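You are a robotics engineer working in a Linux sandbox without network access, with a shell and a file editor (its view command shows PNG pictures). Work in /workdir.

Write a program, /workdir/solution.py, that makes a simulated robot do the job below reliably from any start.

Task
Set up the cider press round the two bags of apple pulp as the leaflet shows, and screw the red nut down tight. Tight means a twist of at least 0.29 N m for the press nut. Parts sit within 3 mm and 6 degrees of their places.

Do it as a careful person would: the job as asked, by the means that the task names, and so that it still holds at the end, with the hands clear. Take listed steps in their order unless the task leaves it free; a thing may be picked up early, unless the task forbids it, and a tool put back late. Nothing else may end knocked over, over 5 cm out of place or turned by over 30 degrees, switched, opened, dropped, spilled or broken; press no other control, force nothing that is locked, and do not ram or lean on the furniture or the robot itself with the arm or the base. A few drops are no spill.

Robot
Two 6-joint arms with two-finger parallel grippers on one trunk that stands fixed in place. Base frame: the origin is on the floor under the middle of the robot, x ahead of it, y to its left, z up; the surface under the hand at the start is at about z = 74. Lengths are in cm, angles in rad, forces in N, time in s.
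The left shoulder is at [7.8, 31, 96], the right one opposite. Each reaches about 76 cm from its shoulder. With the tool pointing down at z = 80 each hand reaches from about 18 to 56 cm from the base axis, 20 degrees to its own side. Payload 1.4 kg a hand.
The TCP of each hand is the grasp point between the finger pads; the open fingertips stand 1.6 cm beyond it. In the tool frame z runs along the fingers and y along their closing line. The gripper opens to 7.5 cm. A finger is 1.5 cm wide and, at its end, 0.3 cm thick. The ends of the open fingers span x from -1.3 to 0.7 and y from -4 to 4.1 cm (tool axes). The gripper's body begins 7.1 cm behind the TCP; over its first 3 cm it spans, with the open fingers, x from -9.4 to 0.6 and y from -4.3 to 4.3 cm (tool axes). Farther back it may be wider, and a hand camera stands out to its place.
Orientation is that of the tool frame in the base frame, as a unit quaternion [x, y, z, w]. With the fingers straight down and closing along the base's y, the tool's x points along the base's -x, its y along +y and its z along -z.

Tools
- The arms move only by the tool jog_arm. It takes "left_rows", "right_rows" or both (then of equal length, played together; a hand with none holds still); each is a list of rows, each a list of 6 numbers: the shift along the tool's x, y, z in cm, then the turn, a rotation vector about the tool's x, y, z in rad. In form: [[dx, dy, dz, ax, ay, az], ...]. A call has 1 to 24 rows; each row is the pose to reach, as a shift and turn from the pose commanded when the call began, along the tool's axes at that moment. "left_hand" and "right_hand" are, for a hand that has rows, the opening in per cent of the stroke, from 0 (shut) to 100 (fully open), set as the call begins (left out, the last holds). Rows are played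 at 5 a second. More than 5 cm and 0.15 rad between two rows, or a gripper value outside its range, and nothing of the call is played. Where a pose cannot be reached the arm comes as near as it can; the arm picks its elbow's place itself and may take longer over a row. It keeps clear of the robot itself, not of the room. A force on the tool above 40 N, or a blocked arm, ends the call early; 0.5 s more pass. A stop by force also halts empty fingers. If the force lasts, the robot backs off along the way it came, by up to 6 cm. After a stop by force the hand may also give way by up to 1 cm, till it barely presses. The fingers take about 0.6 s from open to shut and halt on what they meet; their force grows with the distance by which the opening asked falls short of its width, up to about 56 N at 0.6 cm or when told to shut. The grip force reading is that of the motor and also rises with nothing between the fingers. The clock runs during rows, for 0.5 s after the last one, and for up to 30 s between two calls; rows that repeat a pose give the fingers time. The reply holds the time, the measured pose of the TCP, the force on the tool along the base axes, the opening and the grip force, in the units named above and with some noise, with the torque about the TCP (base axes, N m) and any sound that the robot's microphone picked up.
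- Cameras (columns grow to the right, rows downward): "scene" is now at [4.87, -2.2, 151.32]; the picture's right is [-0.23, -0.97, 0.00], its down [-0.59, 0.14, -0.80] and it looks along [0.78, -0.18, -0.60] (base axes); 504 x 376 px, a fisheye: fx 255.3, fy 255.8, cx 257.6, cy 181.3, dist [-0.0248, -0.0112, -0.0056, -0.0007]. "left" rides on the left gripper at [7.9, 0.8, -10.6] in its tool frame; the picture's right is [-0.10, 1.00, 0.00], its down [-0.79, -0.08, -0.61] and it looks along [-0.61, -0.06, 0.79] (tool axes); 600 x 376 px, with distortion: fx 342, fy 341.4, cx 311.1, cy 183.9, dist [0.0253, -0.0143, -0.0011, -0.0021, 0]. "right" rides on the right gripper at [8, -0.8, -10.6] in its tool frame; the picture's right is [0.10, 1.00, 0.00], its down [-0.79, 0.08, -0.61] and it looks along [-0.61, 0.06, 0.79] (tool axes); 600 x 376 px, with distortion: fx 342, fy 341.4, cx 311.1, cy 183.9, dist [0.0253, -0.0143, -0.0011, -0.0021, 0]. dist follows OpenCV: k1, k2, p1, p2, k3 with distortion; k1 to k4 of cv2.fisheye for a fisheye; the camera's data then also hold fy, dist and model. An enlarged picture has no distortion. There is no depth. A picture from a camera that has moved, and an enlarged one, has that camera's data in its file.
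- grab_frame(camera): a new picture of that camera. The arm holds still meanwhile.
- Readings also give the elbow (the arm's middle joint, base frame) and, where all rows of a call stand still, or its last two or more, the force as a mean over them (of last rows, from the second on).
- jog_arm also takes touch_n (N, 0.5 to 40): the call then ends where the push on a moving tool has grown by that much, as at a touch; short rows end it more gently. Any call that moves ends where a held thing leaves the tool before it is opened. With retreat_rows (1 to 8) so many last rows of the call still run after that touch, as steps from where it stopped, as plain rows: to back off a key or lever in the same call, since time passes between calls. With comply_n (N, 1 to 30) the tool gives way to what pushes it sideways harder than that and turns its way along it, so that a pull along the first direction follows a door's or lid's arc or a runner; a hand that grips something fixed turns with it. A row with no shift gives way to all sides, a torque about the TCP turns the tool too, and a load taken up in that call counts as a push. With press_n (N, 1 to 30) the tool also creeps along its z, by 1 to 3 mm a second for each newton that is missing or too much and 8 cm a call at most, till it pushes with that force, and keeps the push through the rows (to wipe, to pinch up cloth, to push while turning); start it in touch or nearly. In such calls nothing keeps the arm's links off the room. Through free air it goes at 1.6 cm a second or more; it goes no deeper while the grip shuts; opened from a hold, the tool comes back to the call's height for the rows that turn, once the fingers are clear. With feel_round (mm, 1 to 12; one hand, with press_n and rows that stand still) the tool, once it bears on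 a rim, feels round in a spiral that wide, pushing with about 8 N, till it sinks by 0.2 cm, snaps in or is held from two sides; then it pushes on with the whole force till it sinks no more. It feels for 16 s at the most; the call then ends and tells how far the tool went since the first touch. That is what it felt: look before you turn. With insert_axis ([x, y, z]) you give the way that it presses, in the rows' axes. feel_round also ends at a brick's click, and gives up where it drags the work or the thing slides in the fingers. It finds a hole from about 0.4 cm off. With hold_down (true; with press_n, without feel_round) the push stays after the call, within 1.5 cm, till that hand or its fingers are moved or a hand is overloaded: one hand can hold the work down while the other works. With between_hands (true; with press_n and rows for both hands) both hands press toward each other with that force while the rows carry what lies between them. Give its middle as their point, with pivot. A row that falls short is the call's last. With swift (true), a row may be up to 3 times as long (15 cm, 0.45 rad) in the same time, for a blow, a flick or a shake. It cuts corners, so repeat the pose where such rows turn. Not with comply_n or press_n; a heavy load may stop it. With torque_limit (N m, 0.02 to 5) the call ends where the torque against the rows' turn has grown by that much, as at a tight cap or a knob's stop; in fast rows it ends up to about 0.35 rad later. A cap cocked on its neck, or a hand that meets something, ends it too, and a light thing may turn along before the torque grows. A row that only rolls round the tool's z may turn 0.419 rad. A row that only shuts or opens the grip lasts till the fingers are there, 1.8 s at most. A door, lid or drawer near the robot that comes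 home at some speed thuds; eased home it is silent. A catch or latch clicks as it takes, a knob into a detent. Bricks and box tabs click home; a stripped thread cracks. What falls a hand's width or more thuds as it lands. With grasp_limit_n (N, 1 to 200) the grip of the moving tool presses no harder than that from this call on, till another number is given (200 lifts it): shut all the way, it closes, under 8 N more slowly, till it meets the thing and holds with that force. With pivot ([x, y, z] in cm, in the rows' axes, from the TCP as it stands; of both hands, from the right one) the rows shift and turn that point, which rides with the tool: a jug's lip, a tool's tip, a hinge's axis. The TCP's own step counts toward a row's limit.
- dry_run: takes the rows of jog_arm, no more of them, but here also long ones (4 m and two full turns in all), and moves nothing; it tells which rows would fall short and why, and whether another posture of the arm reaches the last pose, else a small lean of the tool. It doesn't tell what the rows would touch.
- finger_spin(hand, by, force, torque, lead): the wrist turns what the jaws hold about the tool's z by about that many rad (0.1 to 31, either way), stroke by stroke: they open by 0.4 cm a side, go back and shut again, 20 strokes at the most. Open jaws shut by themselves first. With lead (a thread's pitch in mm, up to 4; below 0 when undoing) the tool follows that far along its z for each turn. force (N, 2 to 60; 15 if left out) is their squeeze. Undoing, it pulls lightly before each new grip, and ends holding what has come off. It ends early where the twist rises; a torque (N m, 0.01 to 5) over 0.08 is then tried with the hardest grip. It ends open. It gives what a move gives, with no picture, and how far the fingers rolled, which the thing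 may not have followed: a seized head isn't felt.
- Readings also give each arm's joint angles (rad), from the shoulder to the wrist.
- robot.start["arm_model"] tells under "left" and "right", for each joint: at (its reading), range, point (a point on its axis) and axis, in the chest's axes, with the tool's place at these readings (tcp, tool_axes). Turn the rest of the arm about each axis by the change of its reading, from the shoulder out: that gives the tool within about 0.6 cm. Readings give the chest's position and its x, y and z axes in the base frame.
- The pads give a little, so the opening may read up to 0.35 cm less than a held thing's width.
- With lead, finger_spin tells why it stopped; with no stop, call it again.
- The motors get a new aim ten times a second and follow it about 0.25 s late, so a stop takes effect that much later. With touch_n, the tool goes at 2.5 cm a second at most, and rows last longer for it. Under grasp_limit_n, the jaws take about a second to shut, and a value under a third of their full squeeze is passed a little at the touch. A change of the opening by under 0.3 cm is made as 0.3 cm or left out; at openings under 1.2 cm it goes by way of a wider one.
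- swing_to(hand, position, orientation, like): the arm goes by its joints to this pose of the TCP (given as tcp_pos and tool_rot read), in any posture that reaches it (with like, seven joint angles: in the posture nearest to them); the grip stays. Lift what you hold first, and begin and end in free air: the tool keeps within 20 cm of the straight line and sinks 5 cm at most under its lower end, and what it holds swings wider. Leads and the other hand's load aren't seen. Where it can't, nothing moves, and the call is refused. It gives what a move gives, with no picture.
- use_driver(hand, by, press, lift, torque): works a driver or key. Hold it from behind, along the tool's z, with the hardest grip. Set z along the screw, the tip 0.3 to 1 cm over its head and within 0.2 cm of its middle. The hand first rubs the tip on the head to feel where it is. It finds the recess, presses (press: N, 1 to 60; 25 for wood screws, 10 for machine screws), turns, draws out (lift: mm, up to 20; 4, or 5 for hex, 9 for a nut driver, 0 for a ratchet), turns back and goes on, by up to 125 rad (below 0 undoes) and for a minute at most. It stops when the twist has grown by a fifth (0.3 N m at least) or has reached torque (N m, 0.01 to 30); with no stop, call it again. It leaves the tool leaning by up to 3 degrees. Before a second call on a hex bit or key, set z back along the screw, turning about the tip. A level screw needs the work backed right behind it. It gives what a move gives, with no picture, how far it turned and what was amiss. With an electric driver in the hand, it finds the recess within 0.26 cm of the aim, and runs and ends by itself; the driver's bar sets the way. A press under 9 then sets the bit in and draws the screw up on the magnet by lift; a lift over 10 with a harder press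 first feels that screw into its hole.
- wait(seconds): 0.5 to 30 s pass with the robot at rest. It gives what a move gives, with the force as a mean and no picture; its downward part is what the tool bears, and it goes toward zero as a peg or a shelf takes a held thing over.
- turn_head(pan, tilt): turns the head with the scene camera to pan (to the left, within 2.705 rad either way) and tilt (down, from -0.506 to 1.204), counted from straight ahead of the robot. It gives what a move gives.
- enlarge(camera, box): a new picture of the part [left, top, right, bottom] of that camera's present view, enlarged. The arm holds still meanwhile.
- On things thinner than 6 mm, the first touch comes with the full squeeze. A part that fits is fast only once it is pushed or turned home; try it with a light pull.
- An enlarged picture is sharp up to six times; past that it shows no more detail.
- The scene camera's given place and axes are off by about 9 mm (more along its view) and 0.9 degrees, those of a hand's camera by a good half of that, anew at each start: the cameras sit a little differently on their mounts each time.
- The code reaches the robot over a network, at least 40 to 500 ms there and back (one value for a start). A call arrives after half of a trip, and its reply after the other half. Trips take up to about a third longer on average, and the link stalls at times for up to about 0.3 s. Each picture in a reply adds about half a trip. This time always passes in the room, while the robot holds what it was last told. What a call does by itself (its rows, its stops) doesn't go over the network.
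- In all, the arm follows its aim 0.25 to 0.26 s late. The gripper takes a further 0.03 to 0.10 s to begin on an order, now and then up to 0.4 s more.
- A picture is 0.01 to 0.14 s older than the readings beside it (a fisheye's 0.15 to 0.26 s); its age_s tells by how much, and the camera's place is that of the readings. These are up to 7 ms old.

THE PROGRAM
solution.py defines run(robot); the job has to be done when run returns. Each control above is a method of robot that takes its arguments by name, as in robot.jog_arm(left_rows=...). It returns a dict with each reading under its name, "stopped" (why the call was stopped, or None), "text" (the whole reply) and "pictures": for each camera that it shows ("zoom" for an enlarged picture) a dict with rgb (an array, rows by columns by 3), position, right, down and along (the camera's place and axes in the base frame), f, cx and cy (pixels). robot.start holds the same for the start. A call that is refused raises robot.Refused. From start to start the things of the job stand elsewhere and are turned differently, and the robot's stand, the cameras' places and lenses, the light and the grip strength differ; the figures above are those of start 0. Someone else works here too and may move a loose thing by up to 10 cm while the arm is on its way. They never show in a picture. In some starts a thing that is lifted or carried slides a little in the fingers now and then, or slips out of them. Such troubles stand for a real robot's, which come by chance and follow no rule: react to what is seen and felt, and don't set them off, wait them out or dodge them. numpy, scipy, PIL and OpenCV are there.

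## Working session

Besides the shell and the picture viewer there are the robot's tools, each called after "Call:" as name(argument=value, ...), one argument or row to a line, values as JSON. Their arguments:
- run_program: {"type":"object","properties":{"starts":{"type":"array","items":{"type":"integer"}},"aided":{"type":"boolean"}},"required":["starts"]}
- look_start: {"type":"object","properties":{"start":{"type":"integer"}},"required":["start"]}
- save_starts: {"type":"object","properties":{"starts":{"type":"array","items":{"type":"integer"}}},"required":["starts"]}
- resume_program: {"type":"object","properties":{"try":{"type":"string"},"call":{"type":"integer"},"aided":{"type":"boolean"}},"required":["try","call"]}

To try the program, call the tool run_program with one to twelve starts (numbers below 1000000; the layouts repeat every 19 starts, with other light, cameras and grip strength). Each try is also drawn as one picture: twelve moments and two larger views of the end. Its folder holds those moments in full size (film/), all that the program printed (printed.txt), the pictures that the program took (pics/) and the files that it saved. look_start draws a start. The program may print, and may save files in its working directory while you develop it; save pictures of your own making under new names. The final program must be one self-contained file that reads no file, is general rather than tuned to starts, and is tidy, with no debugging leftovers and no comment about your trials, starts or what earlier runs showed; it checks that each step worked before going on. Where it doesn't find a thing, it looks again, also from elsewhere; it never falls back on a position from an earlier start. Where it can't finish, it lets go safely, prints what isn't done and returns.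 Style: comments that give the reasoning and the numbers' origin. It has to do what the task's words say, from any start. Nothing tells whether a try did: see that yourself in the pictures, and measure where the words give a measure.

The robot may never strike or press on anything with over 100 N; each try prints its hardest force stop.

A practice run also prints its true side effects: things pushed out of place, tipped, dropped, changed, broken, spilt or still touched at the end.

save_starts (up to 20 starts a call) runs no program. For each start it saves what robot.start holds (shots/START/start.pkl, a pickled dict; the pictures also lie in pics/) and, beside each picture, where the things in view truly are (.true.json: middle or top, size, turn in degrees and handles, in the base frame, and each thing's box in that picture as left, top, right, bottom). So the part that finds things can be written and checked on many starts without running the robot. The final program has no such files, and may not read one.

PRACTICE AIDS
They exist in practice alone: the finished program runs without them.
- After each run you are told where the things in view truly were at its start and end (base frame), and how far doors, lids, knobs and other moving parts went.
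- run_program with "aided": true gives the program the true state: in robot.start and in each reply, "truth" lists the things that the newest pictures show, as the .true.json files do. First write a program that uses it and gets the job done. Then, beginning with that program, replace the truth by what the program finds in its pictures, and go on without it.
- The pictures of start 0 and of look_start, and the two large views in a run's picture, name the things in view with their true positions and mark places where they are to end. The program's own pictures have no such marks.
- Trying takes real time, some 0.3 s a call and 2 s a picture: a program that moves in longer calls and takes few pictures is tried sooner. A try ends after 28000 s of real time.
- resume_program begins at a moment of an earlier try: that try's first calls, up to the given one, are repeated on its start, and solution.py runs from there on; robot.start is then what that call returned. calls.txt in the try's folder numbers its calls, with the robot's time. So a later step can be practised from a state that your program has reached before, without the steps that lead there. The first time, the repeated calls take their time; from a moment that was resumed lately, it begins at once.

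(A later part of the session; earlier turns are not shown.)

```bash
cd /workdir && ls -la && wc -l src/*.py exp/*.py && ls runs | tail -30
```

```text
total 148
drwxr-xr-x  9 agent agent  4096 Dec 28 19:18 .
drwxr-xr-x 22 root  root   4096 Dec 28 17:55 ..
-rw-r--r--  1 agent agent   236 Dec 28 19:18 build.py
drwxr-xr-x  2 agent agent  4096 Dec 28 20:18 data
-rw-r--r--  1 agent agent  2309 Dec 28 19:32 dev.py
drwxr-xr-x  2 agent agent  4096 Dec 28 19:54 exp
-rw-r--r--  1 agent agent   645 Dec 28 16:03 mont.py
drwxr-xr-x  2 agent agent  4096 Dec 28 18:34 pics
drwxr-xr-x 44 agent agent  4096 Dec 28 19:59 runs
drwxr-xr-x 21 agent agent  4096 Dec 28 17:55 shots
-rw-r--r--  1 agent agent 90236 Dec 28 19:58 solution.py
drwxr-xr-x  2 agent agent  4096 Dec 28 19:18 src
drwxr-xr-x  3 agent agent  4096 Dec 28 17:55 start0
-rw-r--r--  1 agent agent   841 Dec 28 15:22 tab.py
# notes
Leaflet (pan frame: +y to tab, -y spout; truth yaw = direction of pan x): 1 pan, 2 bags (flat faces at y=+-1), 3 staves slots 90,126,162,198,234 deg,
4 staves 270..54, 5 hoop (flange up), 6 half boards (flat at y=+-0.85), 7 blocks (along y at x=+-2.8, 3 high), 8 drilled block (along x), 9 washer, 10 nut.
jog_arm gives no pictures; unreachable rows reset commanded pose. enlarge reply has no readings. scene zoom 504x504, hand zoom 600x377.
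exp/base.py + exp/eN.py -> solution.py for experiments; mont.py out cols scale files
exp/kin.py: analytic fk/ik verified. enlarge box must be inside the picture. runs/006_start4/log.pkl = calibration set (scene zooms + hand pics of the pan).
Robot's base plate (z~88, x<~14) hides near strip & must be avoided. Keep prints short (run_program echoes them).
calib sets now runs/007_start{4,9}/log.pkl (load() in exp/base.py; files >40MB get lost at restarts). Two starts in one run_program call run in parallel.
   303 src/a_geom.py
   289 src/b_view.py
   215 src/c_parts.py
   308 src/d_survey.py
   254 src/e_arm.py
   260 src/f_plan.py
   166 src/g_bench.py
   111 src/h_work.py
    75 exp/allfit.py
    37 exp/ba.py
    18 exp/bagfit.py
    48 exp/base.py
    19 exp/colours.py
    26 exp/dbg.py
    14 exp/dettest.py
    11 exp/e1.py
    39 exp/e10.py
    25 exp/e2.py
    43 exp/e3.py
    17 exp/e4.py
    30 exp/e5.py
    16 exp/e6.py
    37 exp/e7.py
    18 exp/e8.py
    20 exp/e9.py
    30 exp/feas.py
    44 exp/fingerfit.py
    49 exp/kin.py
    15 exp/map.py
    26 exp/panfit.py
    17 exp/t1.py
    25 exp/t2.py
     9 exp/t3.py
  2614 total
008_start18
008_start2
008_start5
008_start6
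009_start19
009_start22
009_start23
009_start26
009_start27
009_start28
009_start29
009_start31
009_start33
009_start34
009_start36
010_start22
011_start22
012_start22
013_start22
014_start22
014_start32
014_start35
014_start37
015_start17
016_start17
017_start22
018_start12
018_start22
019_start12
019_start22
```

```bash
cd /workdir && cat src/a_geom.py src/b_view.py
```

```text
import functools
import itertools

import cv2
import numpy as np
from scipy.spatial import ConvexHull
from scipy.spatial.transform import Rotation

# --------------------------------------------------------------------------
# Poses: 4 x 4 matrices, lengths in cm
# --------------------------------------------------------------------------

EX, EY, EZ = np.eye(3)
rad = np.radians


def unit(v):
    v = np.asarray(v, float)
    return v / np.maximum(np.linalg.norm(v, axis=-1, keepdims=True), 1e-12)


def dot(a, b):
    return (a * b).sum(-1)


def rot(vector):
    shape = np.shape(vector)
    return Rotation.from_rotvec(np.reshape(vector, (-1, 3))).as_matrix().reshape(shape + (3,))


def rot_vector(R):
    return Rotation.from_matrix(R.reshape(-1, 3, 3)).as_rotvec().reshape(R.shape[:-1])


def pose(R=np.eye(3), p=(0, 0, 0)):
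    """One pose, or a stack of them if R or p is a stack."""
    R, p = np.asarray(R, float), np.asarray(p, float)
    T = np.zeros(np.broadcast_shapes(R.shape[:-2], p.shape[:-1]) + (4, 4))
    T[..., :3, :3], T[..., :3, 3], T[..., 3, 3] = R, p, 1
    return T


def shift(x=0.0, y=0.0, z=0.0):
    return pose(p=(x, y, z))


def turned(about_x=0.0, about_y=0.0, about_z=0.0):
    """A turn by a rotation vector in degrees."""
    return pose(rot(rad([about_x, about_y, about_z])))


def flat(x=0.0, y=0.0, z=0.0, yaw=0.0):
    return pose(rot(yaw * EZ), (x, y, z))


def inv(T):
    R = np.swapaxes(T[..., :3, :3], -1, -2)
    return pose(R, -(R @ T[..., :3, 3:])[..., 0])


def apply(T, points):
    return points @ np.swapaxes(T[..., :3, :3], -1, -2) + T[..., None, :3, 3]


def to_row(T):
    """A pose as shift and rotation vector, the form of a jog_arm row."""
    return np.concatenate([T[..., :3, 3], rot_vector(T[..., :3, :3])], -1)


def from_row(row):
    row = np.asarray(row, float)
    return pose(rot(row[..., 3:]), row[..., :3])


def between(A, B, fractions):
    """Poses on the straight way from A to B."""
    return A @ from_row(np.multiply.outer(fractions, to_row(inv(A) @ B)))


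def gap(A, B):
    """Distance (cm) and angle (rad) between two poses."""
    row = to_row(inv(A) @ B)
    return np.linalg.norm(row[..., :3], axis=-1), np.linalg.norm(row[..., 3:], axis=-1)


def yaw_of(T):
    return np.arctan2(T[1, 0], T[0, 0])


def tilt_of(T):
    return np.arccos(np.clip(T[2, 2], -1, 1))


def wrap(angle):
    return (angle + np.pi) % (2 * np.pi) - np.pi


# --------------------------------------------------------------------------
# Shapes: solids for sight lines and clearance, edges for matching pictures
# --------------------------------------------------------------------------

def in_box(points, low, high):
    """The indices of the points in a box; heights are tested first, as they rule out most."""
    near = np.flatnonzero(points[:, 2] < high[2])
    return near[((points[near] > low) & (points[near] < high)).all(1)]


class Solid:
    """Planes (normal . x <= offset), cut by a cylinder and bored by another, both about local z."""

    def __init__(self, normals, offsets, frame, bounds, outer=None, bore=None):
        self.normals, self.offsets = np.array(normals, float), np.array(offsets, float)
        self.to_local, self.outer, self.bore = inv(frame), outer, bore
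        self.corners = apply(frame, np.array(list(itertools.product(*zip(*bounds)))))
        self.low, self.high = self.corners.min(0), self.corners.max(0)

    def distance(self, points):
        """Signed distance; exact for boxes and cylinders, too small off the corners of a hull."""
        p = points @ self.to_local[:3, :3].T + self.to_local[:3, 3]
        d = self.normals @ p.T - self.offsets[:, None]
        if len(d) > 6:
            return d.max(0)
        if self.outer:
            d = np.vstack([d, np.hypot(p[:, 0], p[:, 1]) - self.outer])
        if self.bore:
            d = np.vstack([d, self.bore - np.hypot(p[:, 0], p[:, 1])])
        return np.sqrt((np.maximum(d, 0) ** 2).sum(0)) + np.minimum(d.max(0), 0)

    def entry(self, eye, rays):
        """The multiple of each ray at which it first meets the solid (inf: never)."""
        o = self.to_local[:3, :3] @ eye + self.to_local[:3, 3]
        v = rays @ self.to_local[:3, :3].T
        speed = self.normals @ v.T + 1e-12
        t = (self.offsets - self.normals @ o)[:, None] / speed
        near = np.where(speed < 0, t, 0).max(0).clip(0)
        far = np.where(speed > 0, t, np.inf).min(0)

        def cylinder(radius):
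            a, b = v[:, 0] ** 2 + v[:, 1] ** 2 + 1e-12, v[:, :2] @ o[:2]
            half = np.sqrt(np.maximum(b * b - a * (o[:2] @ o[:2] - radius ** 2), 0))
            return (-b - half) / a, (-b + half) / a

        if self.outer:
            first, last = cylinder(self.outer)
            near, far = np.maximum(near, first), np.minimum(far, last)
        if self.bore:
            first, last = cylinder(self.bore)
            near = np.where((near >= first) & (near < last), last, near)
        return np.where(near < far, near, np.inf)


class Shape:
    """A rigid thing, built up from boxes, cylinders and hulls.

    An edge sample holds a point, the edge's direction, the normals of the two faces
    that meet there, the radius to which it is rounded, and whether it shows as a
    crease too or only as an outline. A rounded edge's point lies on the rounding's
    axis, so that the side of a cylinder is just an edge with a large radius. Its shade
    tells whether the first face is known to be lighter (1) or darker (-1) than what adjoins it.
    """

    def __init__(self, spacing=0.3):
        self.spacing, self.shade = spacing, 0
        self.solids, self.samples, self.surface = [], [], []

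    def _edge(self, frame, points, along, face_a, face_b, radius, crease):
        R, ones = frame[:3, :3], np.ones((len(points), 1))
        self.samples.append(np.hstack(
            [apply(frame, points)] + [ones * v @ R.T for v in (along, face_a, face_b)]
            + [ones * radius, ones * crease, ones * self.shade]))

    def _steps(self, length):
        n = max(1, int(length / self.spacing + 0.613))
        return (np.arange(n)[:, None] + 0.5) / n

    def line(self, a, b, face_a, face_b, radius=0.0, crease=True, frame=np.eye(4)):
        a, b = np.array(a, float), np.array(b, float)
        points = a + (b - a) * self._steps(np.linalg.norm(b - a))
        self._edge(frame, points, unit(b - a), face_a, face_b, radius, crease)

    def arc(self, r, z, up, out=1, span=(0, 2 * np.pi), radius=0.0, crease=True, frame=np.eye(4)):
        """The rim between a flat face (up = +-1) and a round one (out = -1 for a bore)."""
        a = span[0] + (span[1] - span[0]) * self._steps(r * (span[1] - span[0]))
        radial = np.cos(a) * EX + np.sin(a) * EY
        points = radial * (r - out * radius) + (z - up * radius) * EZ
        self._edge(frame, points, np.cross(EZ, radial), up * EZ, out * radial, radius, crease)

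    def sides(self, r, z0, z1, span=(0, 2 * np.pi), frame=np.eye(4)):
        """The outline of a cylinder's wall, in four sectors."""
        a = np.linspace(*span, 5)[:, None] + 1e-3
        radial = np.cos(a) * EX + np.sin(a) * EY
        for n0, n1 in zip(radial, radial[1:]):
            self.line(z0 * EZ, z1 * EZ, n0, n1, r, False, frame)

    def box(self, low, high, radius=0.0, bore=None, frame=np.eye(4), edges="all"):
        low, high = np.array(low, float), np.array(high, float)
        self.solids.append(Solid(np.r_[np.eye(3), -np.eye(3)], np.r_[high, -low], frame, (low, high), bore=bore))
        middle, half = (low + high) / 2, (high - low) / 2 - radius
        for k, si, sj in itertools.product(range(3), (-1, 1), (-1, 1)):
            along, ni, nj = np.eye(3)[k], si * np.eye(3)[k - 1], sj * np.eye(3)[k - 2]
            if edges == "all" or (edges == "top" and (ni + nj)[2] > 0):
                point = middle + (ni + nj) * half
                self.line(point - along * half, point + along * half, ni, nj, radius, True, frame)
        if bore:
            self.arc(bore, high[2], 1, -1, frame=frame)
            self.arc(bore, low[2], -1, -1, frame=frame)
        return self

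    def cylinder(self, r, z0, z1, bore=None, radius=0.0, frame=np.eye(4), rims=(-1, 1)):
        self.solids.append(Solid([EZ, -EZ], [z1, -z0], frame, ((-r, -r, z0), (r, r, z1)), r, bore))
        for up in rims:
            self.arc(r, z1 if up > 0 else z0, up, radius=radius, frame=frame)
            if bore:
                self.arc(bore, z1 if up > 0 else z0, up, -1, frame=frame)
        if rims:
            self.sides(r, z0 + radius, z1 - radius, frame=frame)
        return self

    def half_disc(self, r, chord, z0, z1, frame=np.eye(4)):
        """The part of a cylinder beyond the plane y = chord."""
        self.solids.append(Solid([EZ, -EZ, -EY], [z1, -z0, -chord], frame, ((-r, chord, z0), (r, r, z1)), r))
        a = np.arcsin(chord / r)
        x = r * np.cos(a)
        for s, z in ((-1, z0), (1, z1)):
            self.arc(r, z, s, span=(a, np.pi - a), frame=frame)
            self.line((-x, chord, z), (x, chord, z), s * EZ, -EY, frame=frame)
            self.line((s * x, chord, z0), (s * x, chord, z1), -EY, (s * x / r, chord / r, 0), frame=frame)
        self.sides(r, z0, z1, (a, np.pi - a), frame)
        return self

    def hull(self, corners):
        hull = ConvexHull(np.reshape(corners, (-1, 3)))
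        planes = np.unique(hull.equations.round(3), axis=0)
        self.solids.append(Solid(planes[:, :3], -planes[:, 3], np.eye(4), (hull.min_bound, hull.max_bound)))
        return self

    def loft(self, rings, creases=(), levels=None):
        """The edges of a skin over rings of corners, which follow each other along z.

        creases: the corners whose edges show as lines; levels: the rings that make edges.
        """
        rings = np.array(rings, float)
        following = np.roll(rings, -1, axis=1)
        faces = unit(np.cross(following[1:] - rings[:-1], rings[1:] - following[:-1]))
        faces *= np.sign(dot(faces, rings[:-1] - rings[:-1].mean(1, keepdims=True)).sum())
        cap = np.ones_like(faces[:1]) * EZ * np.sign(rings[-1, 0, 2] - rings[0, 0, 2])
        capped = np.concatenate([-cap, faces, cap])
        for i, j in np.ndindex(rings.shape[:2]):
            if i < len(faces):
                self.line(rings[i, j], rings[i + 1, j], faces[i, j - 1], faces[i, j], crease=j in creases)
            if levels is None or i in levels:
                self.line(rings[i, j], following[i, j], capped[i, j], capped[i + 1, j], crease=False)
        return self

    def finish(self, reach):
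        """reach: the radius about the origin within which the whole shape lies."""
        self.reach = reach
        self.corners = np.vstack([solid.corners for solid in self.solids])
        self.edges = np.vstack(self.samples) if self.samples else np.zeros((0, 15))
        return self

    def distance(self, points, within=np.inf):
        """Signed distance of each point, as far as it is under `within`."""
        nearest = np.full(len(points), float(within))
        for solid in self.solids:
            near = in_box(points, solid.low - within, solid.high + within)
            nearest[near] = np.minimum(nearest[near], solid.distance(points[near]))
        return nearest

    def entry(self, eye, rays):
        hit = np.full(len(rays), np.inf)
        near = np.linalg.norm(np.cross(unit(rays), eye), axis=1) < self.reach
        if near.any():
            hit[near] = np.min([solid.entry(eye, rays[near]) for solid in self.solids], axis=0)
        return hit


class Node:
    """A frame in the tree of things: its pose in its parent's frame, and perhaps a shape.

    doubt: for a part, the spread within which its pose is known.
    quality: how well it explained the picture in which it was found, from 0 to 1.
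    stigma: a cost for each time that taking it has failed, so that others are tried first.
    """

    def __init__(self, T, parent=None, shape=None, kind=None):
        self.T, self.parent, self.kind = T, parent, kind
        self.doubt, self.quality, self.stigma = None, 1.0, 0.0
        self.shape = shape or (kind and kind.shape)

    @property
    def world(self):
        return self.T if self.parent is None else self.parent.world @ self.T

    def place(self, T):
        self.T = T if self.parent is None else inv(self.parent.world) @ T

    def hang_on(self, parent):
        T, self.parent = self.world, parent
        self.place(T)

    def rides_on(self, other):
        return self is other or (self.parent is not None and self.parent.rides_on(other))


# --------------------------------------------------------------------------
# Pictures, and fitting shapes to the edges in them
# --------------------------------------------------------------------------

DIRECTIONS = 12     # edge directions told apart in the coarse search, 15 degrees each


def camera_pose(picture):
    axes = np.array([picture["right"], picture["down"], picture["along"]]).T
    return pose(Rotation.from_matrix(axes).as_matrix(), picture["position"])


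def sample(image, uv):
    """Bilinear values of an image at pixel places of any shape."""
    places = uv.reshape(-1, 2).astype(np.float32)
    padded = np.resize(places, (len(places) // 1000 + 1, 1000, 2))   # remap limits each side's length
    values = cv2.remap(image, padded, None, cv2.INTER_LINEAR, borderMode=cv2.BORDER_REPLICATE)
    return values.reshape((-1,) + image.shape[2:])[:len(places)].reshape(uv.shape[:-1] + image.shape[2:])


class View:
    """A picture freed of distortion, with its edges, taken by the camera at a node."""

    def __init__(self, picture, camera):
        self.camera = camera
        self.f = np.array([picture["f"], picture.get("fy", picture["f"])])
        self.centre = np.array([picture["cx"], picture["cy"]])
        rgb = picture["rgb"]
        if picture.get("model") == "radial":
            K = np.array([[self.f[0], 0, self.centre[0]], [0, self.f[1], self.centre[1]], [0, 0, 1]])
            maps = cv2.initUndistortRectifyMap(K, np.array(picture["dist"]), None, K,
                                               rgb.shape[1::-1], cv2.CV_32FC1)
            rgb = cv2.remap(rgb, *maps, cv2.INTER_CUBIC, borderMode=cv2.BORDER_REPLICATE)
        self.rgb, self.size = rgb, np.array(rgb.shape[1::-1])
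        self.smooth = cv2.GaussianBlur(rgb.astype(np.float32), (0, 0), 0.9)
        self._find_edges()

    def _find_edges(self):
        # The root of the brightness evens out edges in light and in shadow. Colour
        # differences count double: they tell things apart, where shadows change only brightness.
        r, g, b = np.moveaxis(np.sqrt(self.smooth + 10), 2, 0)
        channels = np.dstack([(r + g + b) / 3, (r - b), (r + b) / 2 - g])
        self.dx = cv2.Scharr(channels, cv2.CV_32F, 1, 0) / 32
        self.dy = cv2.Scharr(channels, cv2.CV_32F, 0, 1) / 32
        xx, yy, xy = dot(self.dx, self.dx), dot(self.dy, self.dy), dot(self.dx, self.dy)
        xx, yy, xy = (cv2.GaussianBlur(m, (0, 0), 0.7) for m in (xx, yy, xy))
        strength = np.sqrt(np.hypot(xx - yy, 2 * xy))
        angle = np.arctan2(2 * xy, xx - yy) / 2
        # Most of a picture is plain, so its lower quartile of gradients measures the grain.
        self.floor = max(0.05, 3.0 * float(np.percentile(strength, 25)))
        grid = np.dstack(np.meshgrid(*(np.arange(n, dtype=np.float32) for n in self.size)))
        step = np.dstack([np.cos(angle), np.sin(angle)])
        # On a mottled surface, such as the bags' cloth, an edge has to stand out from the mottling.
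        mottling = cv2.medianBlur((40 * np.minimum(strength / self.floor, 1.5)).astype(np.uint8), 15) / 40
        ridge = strength > self.floor * np.maximum(1, 2.3 * mottling)
        for side in (-1, 1):
            ridge &= strength >= cv2.remap(strength, grid + side * step, None, cv2.INTER_LINEAR)
        self.ridge, self.angle = ridge, angle

    def distances(self):
        """For each edge direction, every pixel's distance to the nearest such edge."""
        maps = []
        for k in range(DIRECTIONS):
            alike = np.cos(2 * (self.angle - k * np.pi / DIRECTIONS)) > np.cos(2 * rad(17))
            maps.append(cv2.distanceTransform((~(self.ridge & alike)).astype(np.uint8), cv2.DIST_L2, 3))
        return np.array(maps).ravel()

    def colours(self):
        """Coarse colour masks. They are taken relative to the table's wood, which cancels a colour cast."""
        r, g, b = np.moveaxis(np.log(self.smooth + 8), 2, 0)
        wood = (r - b > 0.35) & (r - 2 * g + b < 0.25) & (g > 4.2)
        r, g, b = (c - np.median(c[wood] if wood.any() else c) for c in (r, g, b))
        warmth, redness = r - b, r - 2 * g + b
        masks = dict(red=redness > 0.35, wood=(warmth > -0.33) & (redness < 0.3),
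                     table=(np.abs(warmth) < 0.33) & (np.abs(redness) < 0.22),
                     pale=(warmth < 0.15) & ((warmth > -0.72) | (g > 0.6)) & (g > -0.9), grey=(warmth < -0.35) & (g < 0.4))
        return {name: mask.ravel() for name, mask in masks.items()}

    def pixel(self, uv):
        u, v = ((uv[..., k] + 0.5).astype(np.int32).clip(0, self.size[k] - 1) for k in (0, 1))
        return v * int(self.size[0]) + u

    def edge_distance(self, uv, normals):
        k = np.rint(np.arctan2(normals[..., 1], normals[..., 0]) * DIRECTIONS / np.pi).astype(int)
        return self.distances.take(k % DIRECTIONS * self.size.prod() + self.pixel(uv))

    def in_picture(self, p):
        """The pixels of points that are given in the camera's frame."""
        depth = np.maximum(p[..., 2], 0.5)
        return np.stack([p[..., k] / depth * float(self.f[k]) + float(self.centre[k]) for k in (0, 1)], -1)

    def project(self, points):
        return self.in_picture(apply(inv(self.camera.world), points))

    def rays(self, uv):
        xy = (uv - self.centre) / self.f
        return np.concatenate([xy, np.ones_like(xy[..., :1])], -1) @ self.camera.world[:3, :3].T

    def on_level(self, uv, z):
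        """Where the sight lines through these pixels meet the level z."""
        eye, rays = self.camera.world[:3, 3], self.rays(uv)
        return eye + rays * ((z - eye[2]) / rays[..., 2:])

    def inside(self, uv, margin=3):
        return ((uv > margin) & (uv < self.size - 1 - margin)).all(-1)

    def first_hit(self, rays, bodies):
        """For each ray, how far it gets, and which of the bodies stops it (-1: none)."""
        eye = self.camera.world[:3, 3]
        hits = [np.full(len(rays), 1e9)]
        for body in bodies:
            local = inv(body.world)
            hits.append(body.shape.entry(local[:3, :3] @ eye + local[:3, 3], rays @ local[:3, :3].T))
        return np.min(hits, axis=0), np.argmin(hits, axis=0) - 1


class Outline:
    """The edge samples of one body that show in one view."""

    def __init__(self, view, body, blockers, clip=True):
        self.view, self.body = view, body
        self.index = np.arange(len(body.shape.edges))
        keep = self.update() & (view.inside(self.uv) | (not clip))
        if body.kind and body.kind.sunk:
            keep &= self.points[:, 2] > body.kind.sunk * (abs(body.world[2, 2]) > 0.9)
        if keep.any():
            # The solids have sharp edges, which stand 0.41 radii proud of rounded ones. The test
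            # is made outside them, so that no edge hides behind its own faces.
            proud = 0.05 + 0.45 * np.minimum(body.shape.edges[:, 12:13], 1.0)
            rays = (self.points + proud * self.outward - view.camera.world[:3, 3])[keep]
            reach, _ = view.first_hit(rays, blockers)
            keep[keep] = reach > 1 - 0.1 / np.linalg.norm(rays, axis=1)
        self.index = self.index[keep]
        self.update()

    def update(self):
        """Projects the samples anew; returns which of them face the camera."""
        view, T, E = self.view, self.body.world, self.body.shape.edges[self.index]
        camera = view.camera.world
        axis = apply(T, E[:, :3])
        along, face_a, face_b = (E[:, k:k + 3] @ T[:3, :3].T for k in (3, 6, 9))
        sight = unit(axis - camera[:3, 3])
        radius = E[:, 12:13]
        lean = radius[:, 0] / np.linalg.norm(axis - camera[:3, 3], axis=1)
        front_a, front_b = dot(face_a, sight) < -lean, dot(face_b, sight) < -lean
        self.silhouette = front_a != front_b
        middle, across = unit(face_a + face_b), np.cross(along, sight)
        side = unit(across) * np.sign(dot(across, middle))[:, None]
        self.outward = np.where(self.silhouette[:, None], side, middle)
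        self.points = axis + radius * self.outward
        p = apply(inv(camera), self.points)
        depth = np.maximum(p[:, 2:], 1e-3)
        self.uv = p[:, :2] / depth * view.f + view.centre
        # slope: pixels moved for each cm that a point moves in the world
        self.slope = (camera[:3, :2].T - (p[:, :2] / depth)[..., None] * camera[:3, 2]) \
            * (view.f / depth)[..., None]
        tangent = unit(dot(self.slope, along[:, None]))
        self.normals = tangent[:, ::-1] * [1, -1]
        away = np.where(self.silhouette[:, None], side, face_b)
        self.normals *= np.where(dot(self.normals, dot(self.slope, away[:, None])) < 0, -1, 1)[:, None]
        self.shade = E[:, 14]
        seen = self.silhouette | (front_a & front_b & (E[:, 13] > 0))
        return seen & (p[:, 2] > 2) & (np.linalg.norm(across, axis=1) > 0.25)

    def motion(self, node):
        """Pixels that each sample moves for a small shift and turn of a node, in its own axes."""
        sign = int(self.body.rides_on(node)) - int(self.view.camera.rides_on(node))
        T = node.world
        lever = np.cross((self.points - T[:3, 3])[:, None], self.slope)
        return sign * np.concatenate([self.slope @ T[:3, :3], lever @ T[:3, :3]], -1)

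    def match(self, window):
        """The offset (px) along each normal to the best edge within about `window`, and its weight."""
        view = self.view
        steps = np.arange(-np.ceil(2 * window + 1), np.ceil(2 * window + 1) + 0.1, 0.5)
        uv = self.uv[:, None] + self.normals[:, None] * steps[:, None]
        dx, dy = sample(view.dx, uv), sample(view.dy, uv)
        nx, ny = self.normals[:, 0, None, None], self.normals[:, 1, None, None]
        rise = dx * nx + dy * ny
        across = np.linalg.norm(rise, axis=-1)
        along = np.linalg.norm(dx * ny - dy * nx, axis=-1)
        before, here, after = across[:, :-2], across[:, 1:-1], across[:, 2:]
        peak = (here >= before) & (here > after) & (here > view.floor) & (along[:, 1:-1] < 0.6 * here)
        # Shade is judged in green, in which steel and the red pan differ most.
        peak &= (rise[:, 1:-1, 0] - rise[:, 1:-1, 2] * 2 / 3) * self.shade[:, None] <= 0
        merit = peak * here / (here + 3 * view.floor) * np.exp(-0.5 * (steps[1:-1] / window) ** 2)
        rows, best = np.arange(len(uv)), merit.argmax(1)
        a, b, c = before[rows, best], here[rows, best], after[rows, best]
        offset = steps[1:-1][best] + 0.25 * ((a - c) / np.minimum(a - 2 * b + c, -1e-9)).clip(-1, 1)
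        return offset, peak[rows, best] * b / (b + view.floor)

    def found(self, within=1.5):
        """Which samples have an edge of the picture right on them."""
        if not len(self.index):
            return np.zeros(0, bool)
        offset, weight = self.match(within)
        return (weight > 0) & (np.abs(offset) < within)


def spread(shift_cm, turn_deg, T=np.eye(4), pivot=None):
    """A prior: how far a node may be off, along and about its own axes (one sigma).

    With the node's pose T in some frame given, the numbers are meant along that frame's
    axes instead, and with a pivot, the turns are about that point of the frame.
    """
    sigmas = np.r_[np.ones(3) * shift_cm, rad(np.ones(3) * turn_deg)]
    motions = np.eye(6)
    if pivot is not None:
        motions[:3, 3:] = np.cross(np.eye(3), T[:3, 3] - pivot).T
    return (np.kron(np.eye(2), T[:3, :3].T) @ motions * sigmas)[:, sigmas > 0]


def root(covariance):
    """The spread that has this covariance."""
    values, vectors = np.linalg.eigh(covariance)
    return (vectors * np.sqrt(values.clip(0)))[:, values > 1e-10]


def search(outlines, node, prior, tries=1500):
    """Moves a node to where its outlines best lie on edges, anywhere within the prior.

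    Random poses are scored, the best kept and varied, with ever less slack.
    """
    outlines = [o for o in outlines if len(o.index)]
    total = sum(len(o.index) for o in outlines)
    if total < 8:
        return
    rng = np.random.default_rng(0)
    thin = max(1, round(total / 250))
    motions = [(o.motion(node)[::thin] @ prior).astype(np.float32) for o in outlines]
    pixels = np.sqrt(np.mean(np.concatenate(motions) ** 2) * 2 * prior.shape[1])
    best, scale = np.zeros((1, prior.shape[1])), 1.2
    while True:
        slack = max(1.2, 0.22 * scale * pixels)
        tried = best[rng.integers(len(best), size=tries)] + scale * rng.normal(size=(tries, prior.shape[1]))
        tried = np.r_[best, tried].astype(np.float32)
        score = np.zeros(len(tried))
        for o, motion in zip(outlines, motions):
            uv = o.uv[::thin].astype(np.float32) + np.tensordot(tried, motion, (1, 2))
            score += (1 / (1 + (o.view.edge_distance(uv, o.normals[::thin]) / slack) ** 2)).sum(1)
        score = score * thin / total - 0.004 * (tried ** 2).sum(1)
        best = tried[np.argsort(-score)[:40]]
        if scale * pixels < 1.5:
            break
        scale *= 0.62
    node.T = node.T @ from_row(prior @ best[0])
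    for o in outlines:
        o.update()


def refine(outlines, priors, means=None, windows=(3.0, 2.0, 1.5, 1.2, 1.0)):
    """Least-squares fit of several nodes at once; returns each node's remaining covariance.

    priors maps a node to its spread, means to the pose about which that spread holds.
    """
    outlines = [o for o in outlines if len(o.index)]
    nodes = list(priors)
    ends = np.cumsum([priors[n].shape[1] for n in nodes])
    state = np.concatenate([np.linalg.pinv(priors[n]) @ to_row(inv((means or {}).get(n, n.T)) @ n.T)
                            for n in nodes])
    for window in windows:
        information, pull = np.eye(len(state)), -state
        for o in outlines:
            offset, weight = o.match(window)
            # Neighbouring samples share their errors, so each counts as if good to 1.5 px only.
            weight = weight / (1 + (offset / (0.7 * window)) ** 2) ** 2 / 1.5 ** 2
            J = np.hstack([dot(np.swapaxes(o.motion(n) @ priors[n], 1, 2), o.normals[:, None])
                           for n in nodes])
            information += J.T @ (J * weight[:, None])
            pull += J.T @ (offset * weight)
        step = np.linalg.solve(information, pull)
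        state = state + step
        for node, part in zip(nodes, np.split(step, ends[:-1])):
            node.T = node.T @ from_row(priors[node] @ part)
        for o in outlines:
            o.update()
    covariance = np.linalg.inv(information)
    return {n: priors[n] @ covariance[b - priors[n].shape[1]:b, b - priors[n].shape[1]:b] @ priors[n].T
            for n, b in zip(nodes, ends)}


def agreement(outlines):
    """The share of the samples that lie on an edge, and how many samples there are."""
    found = np.concatenate([o.found() for o in outlines] + [np.zeros(0, bool)])
    return (found.mean() if len(found) else 0.0), len(found)
```

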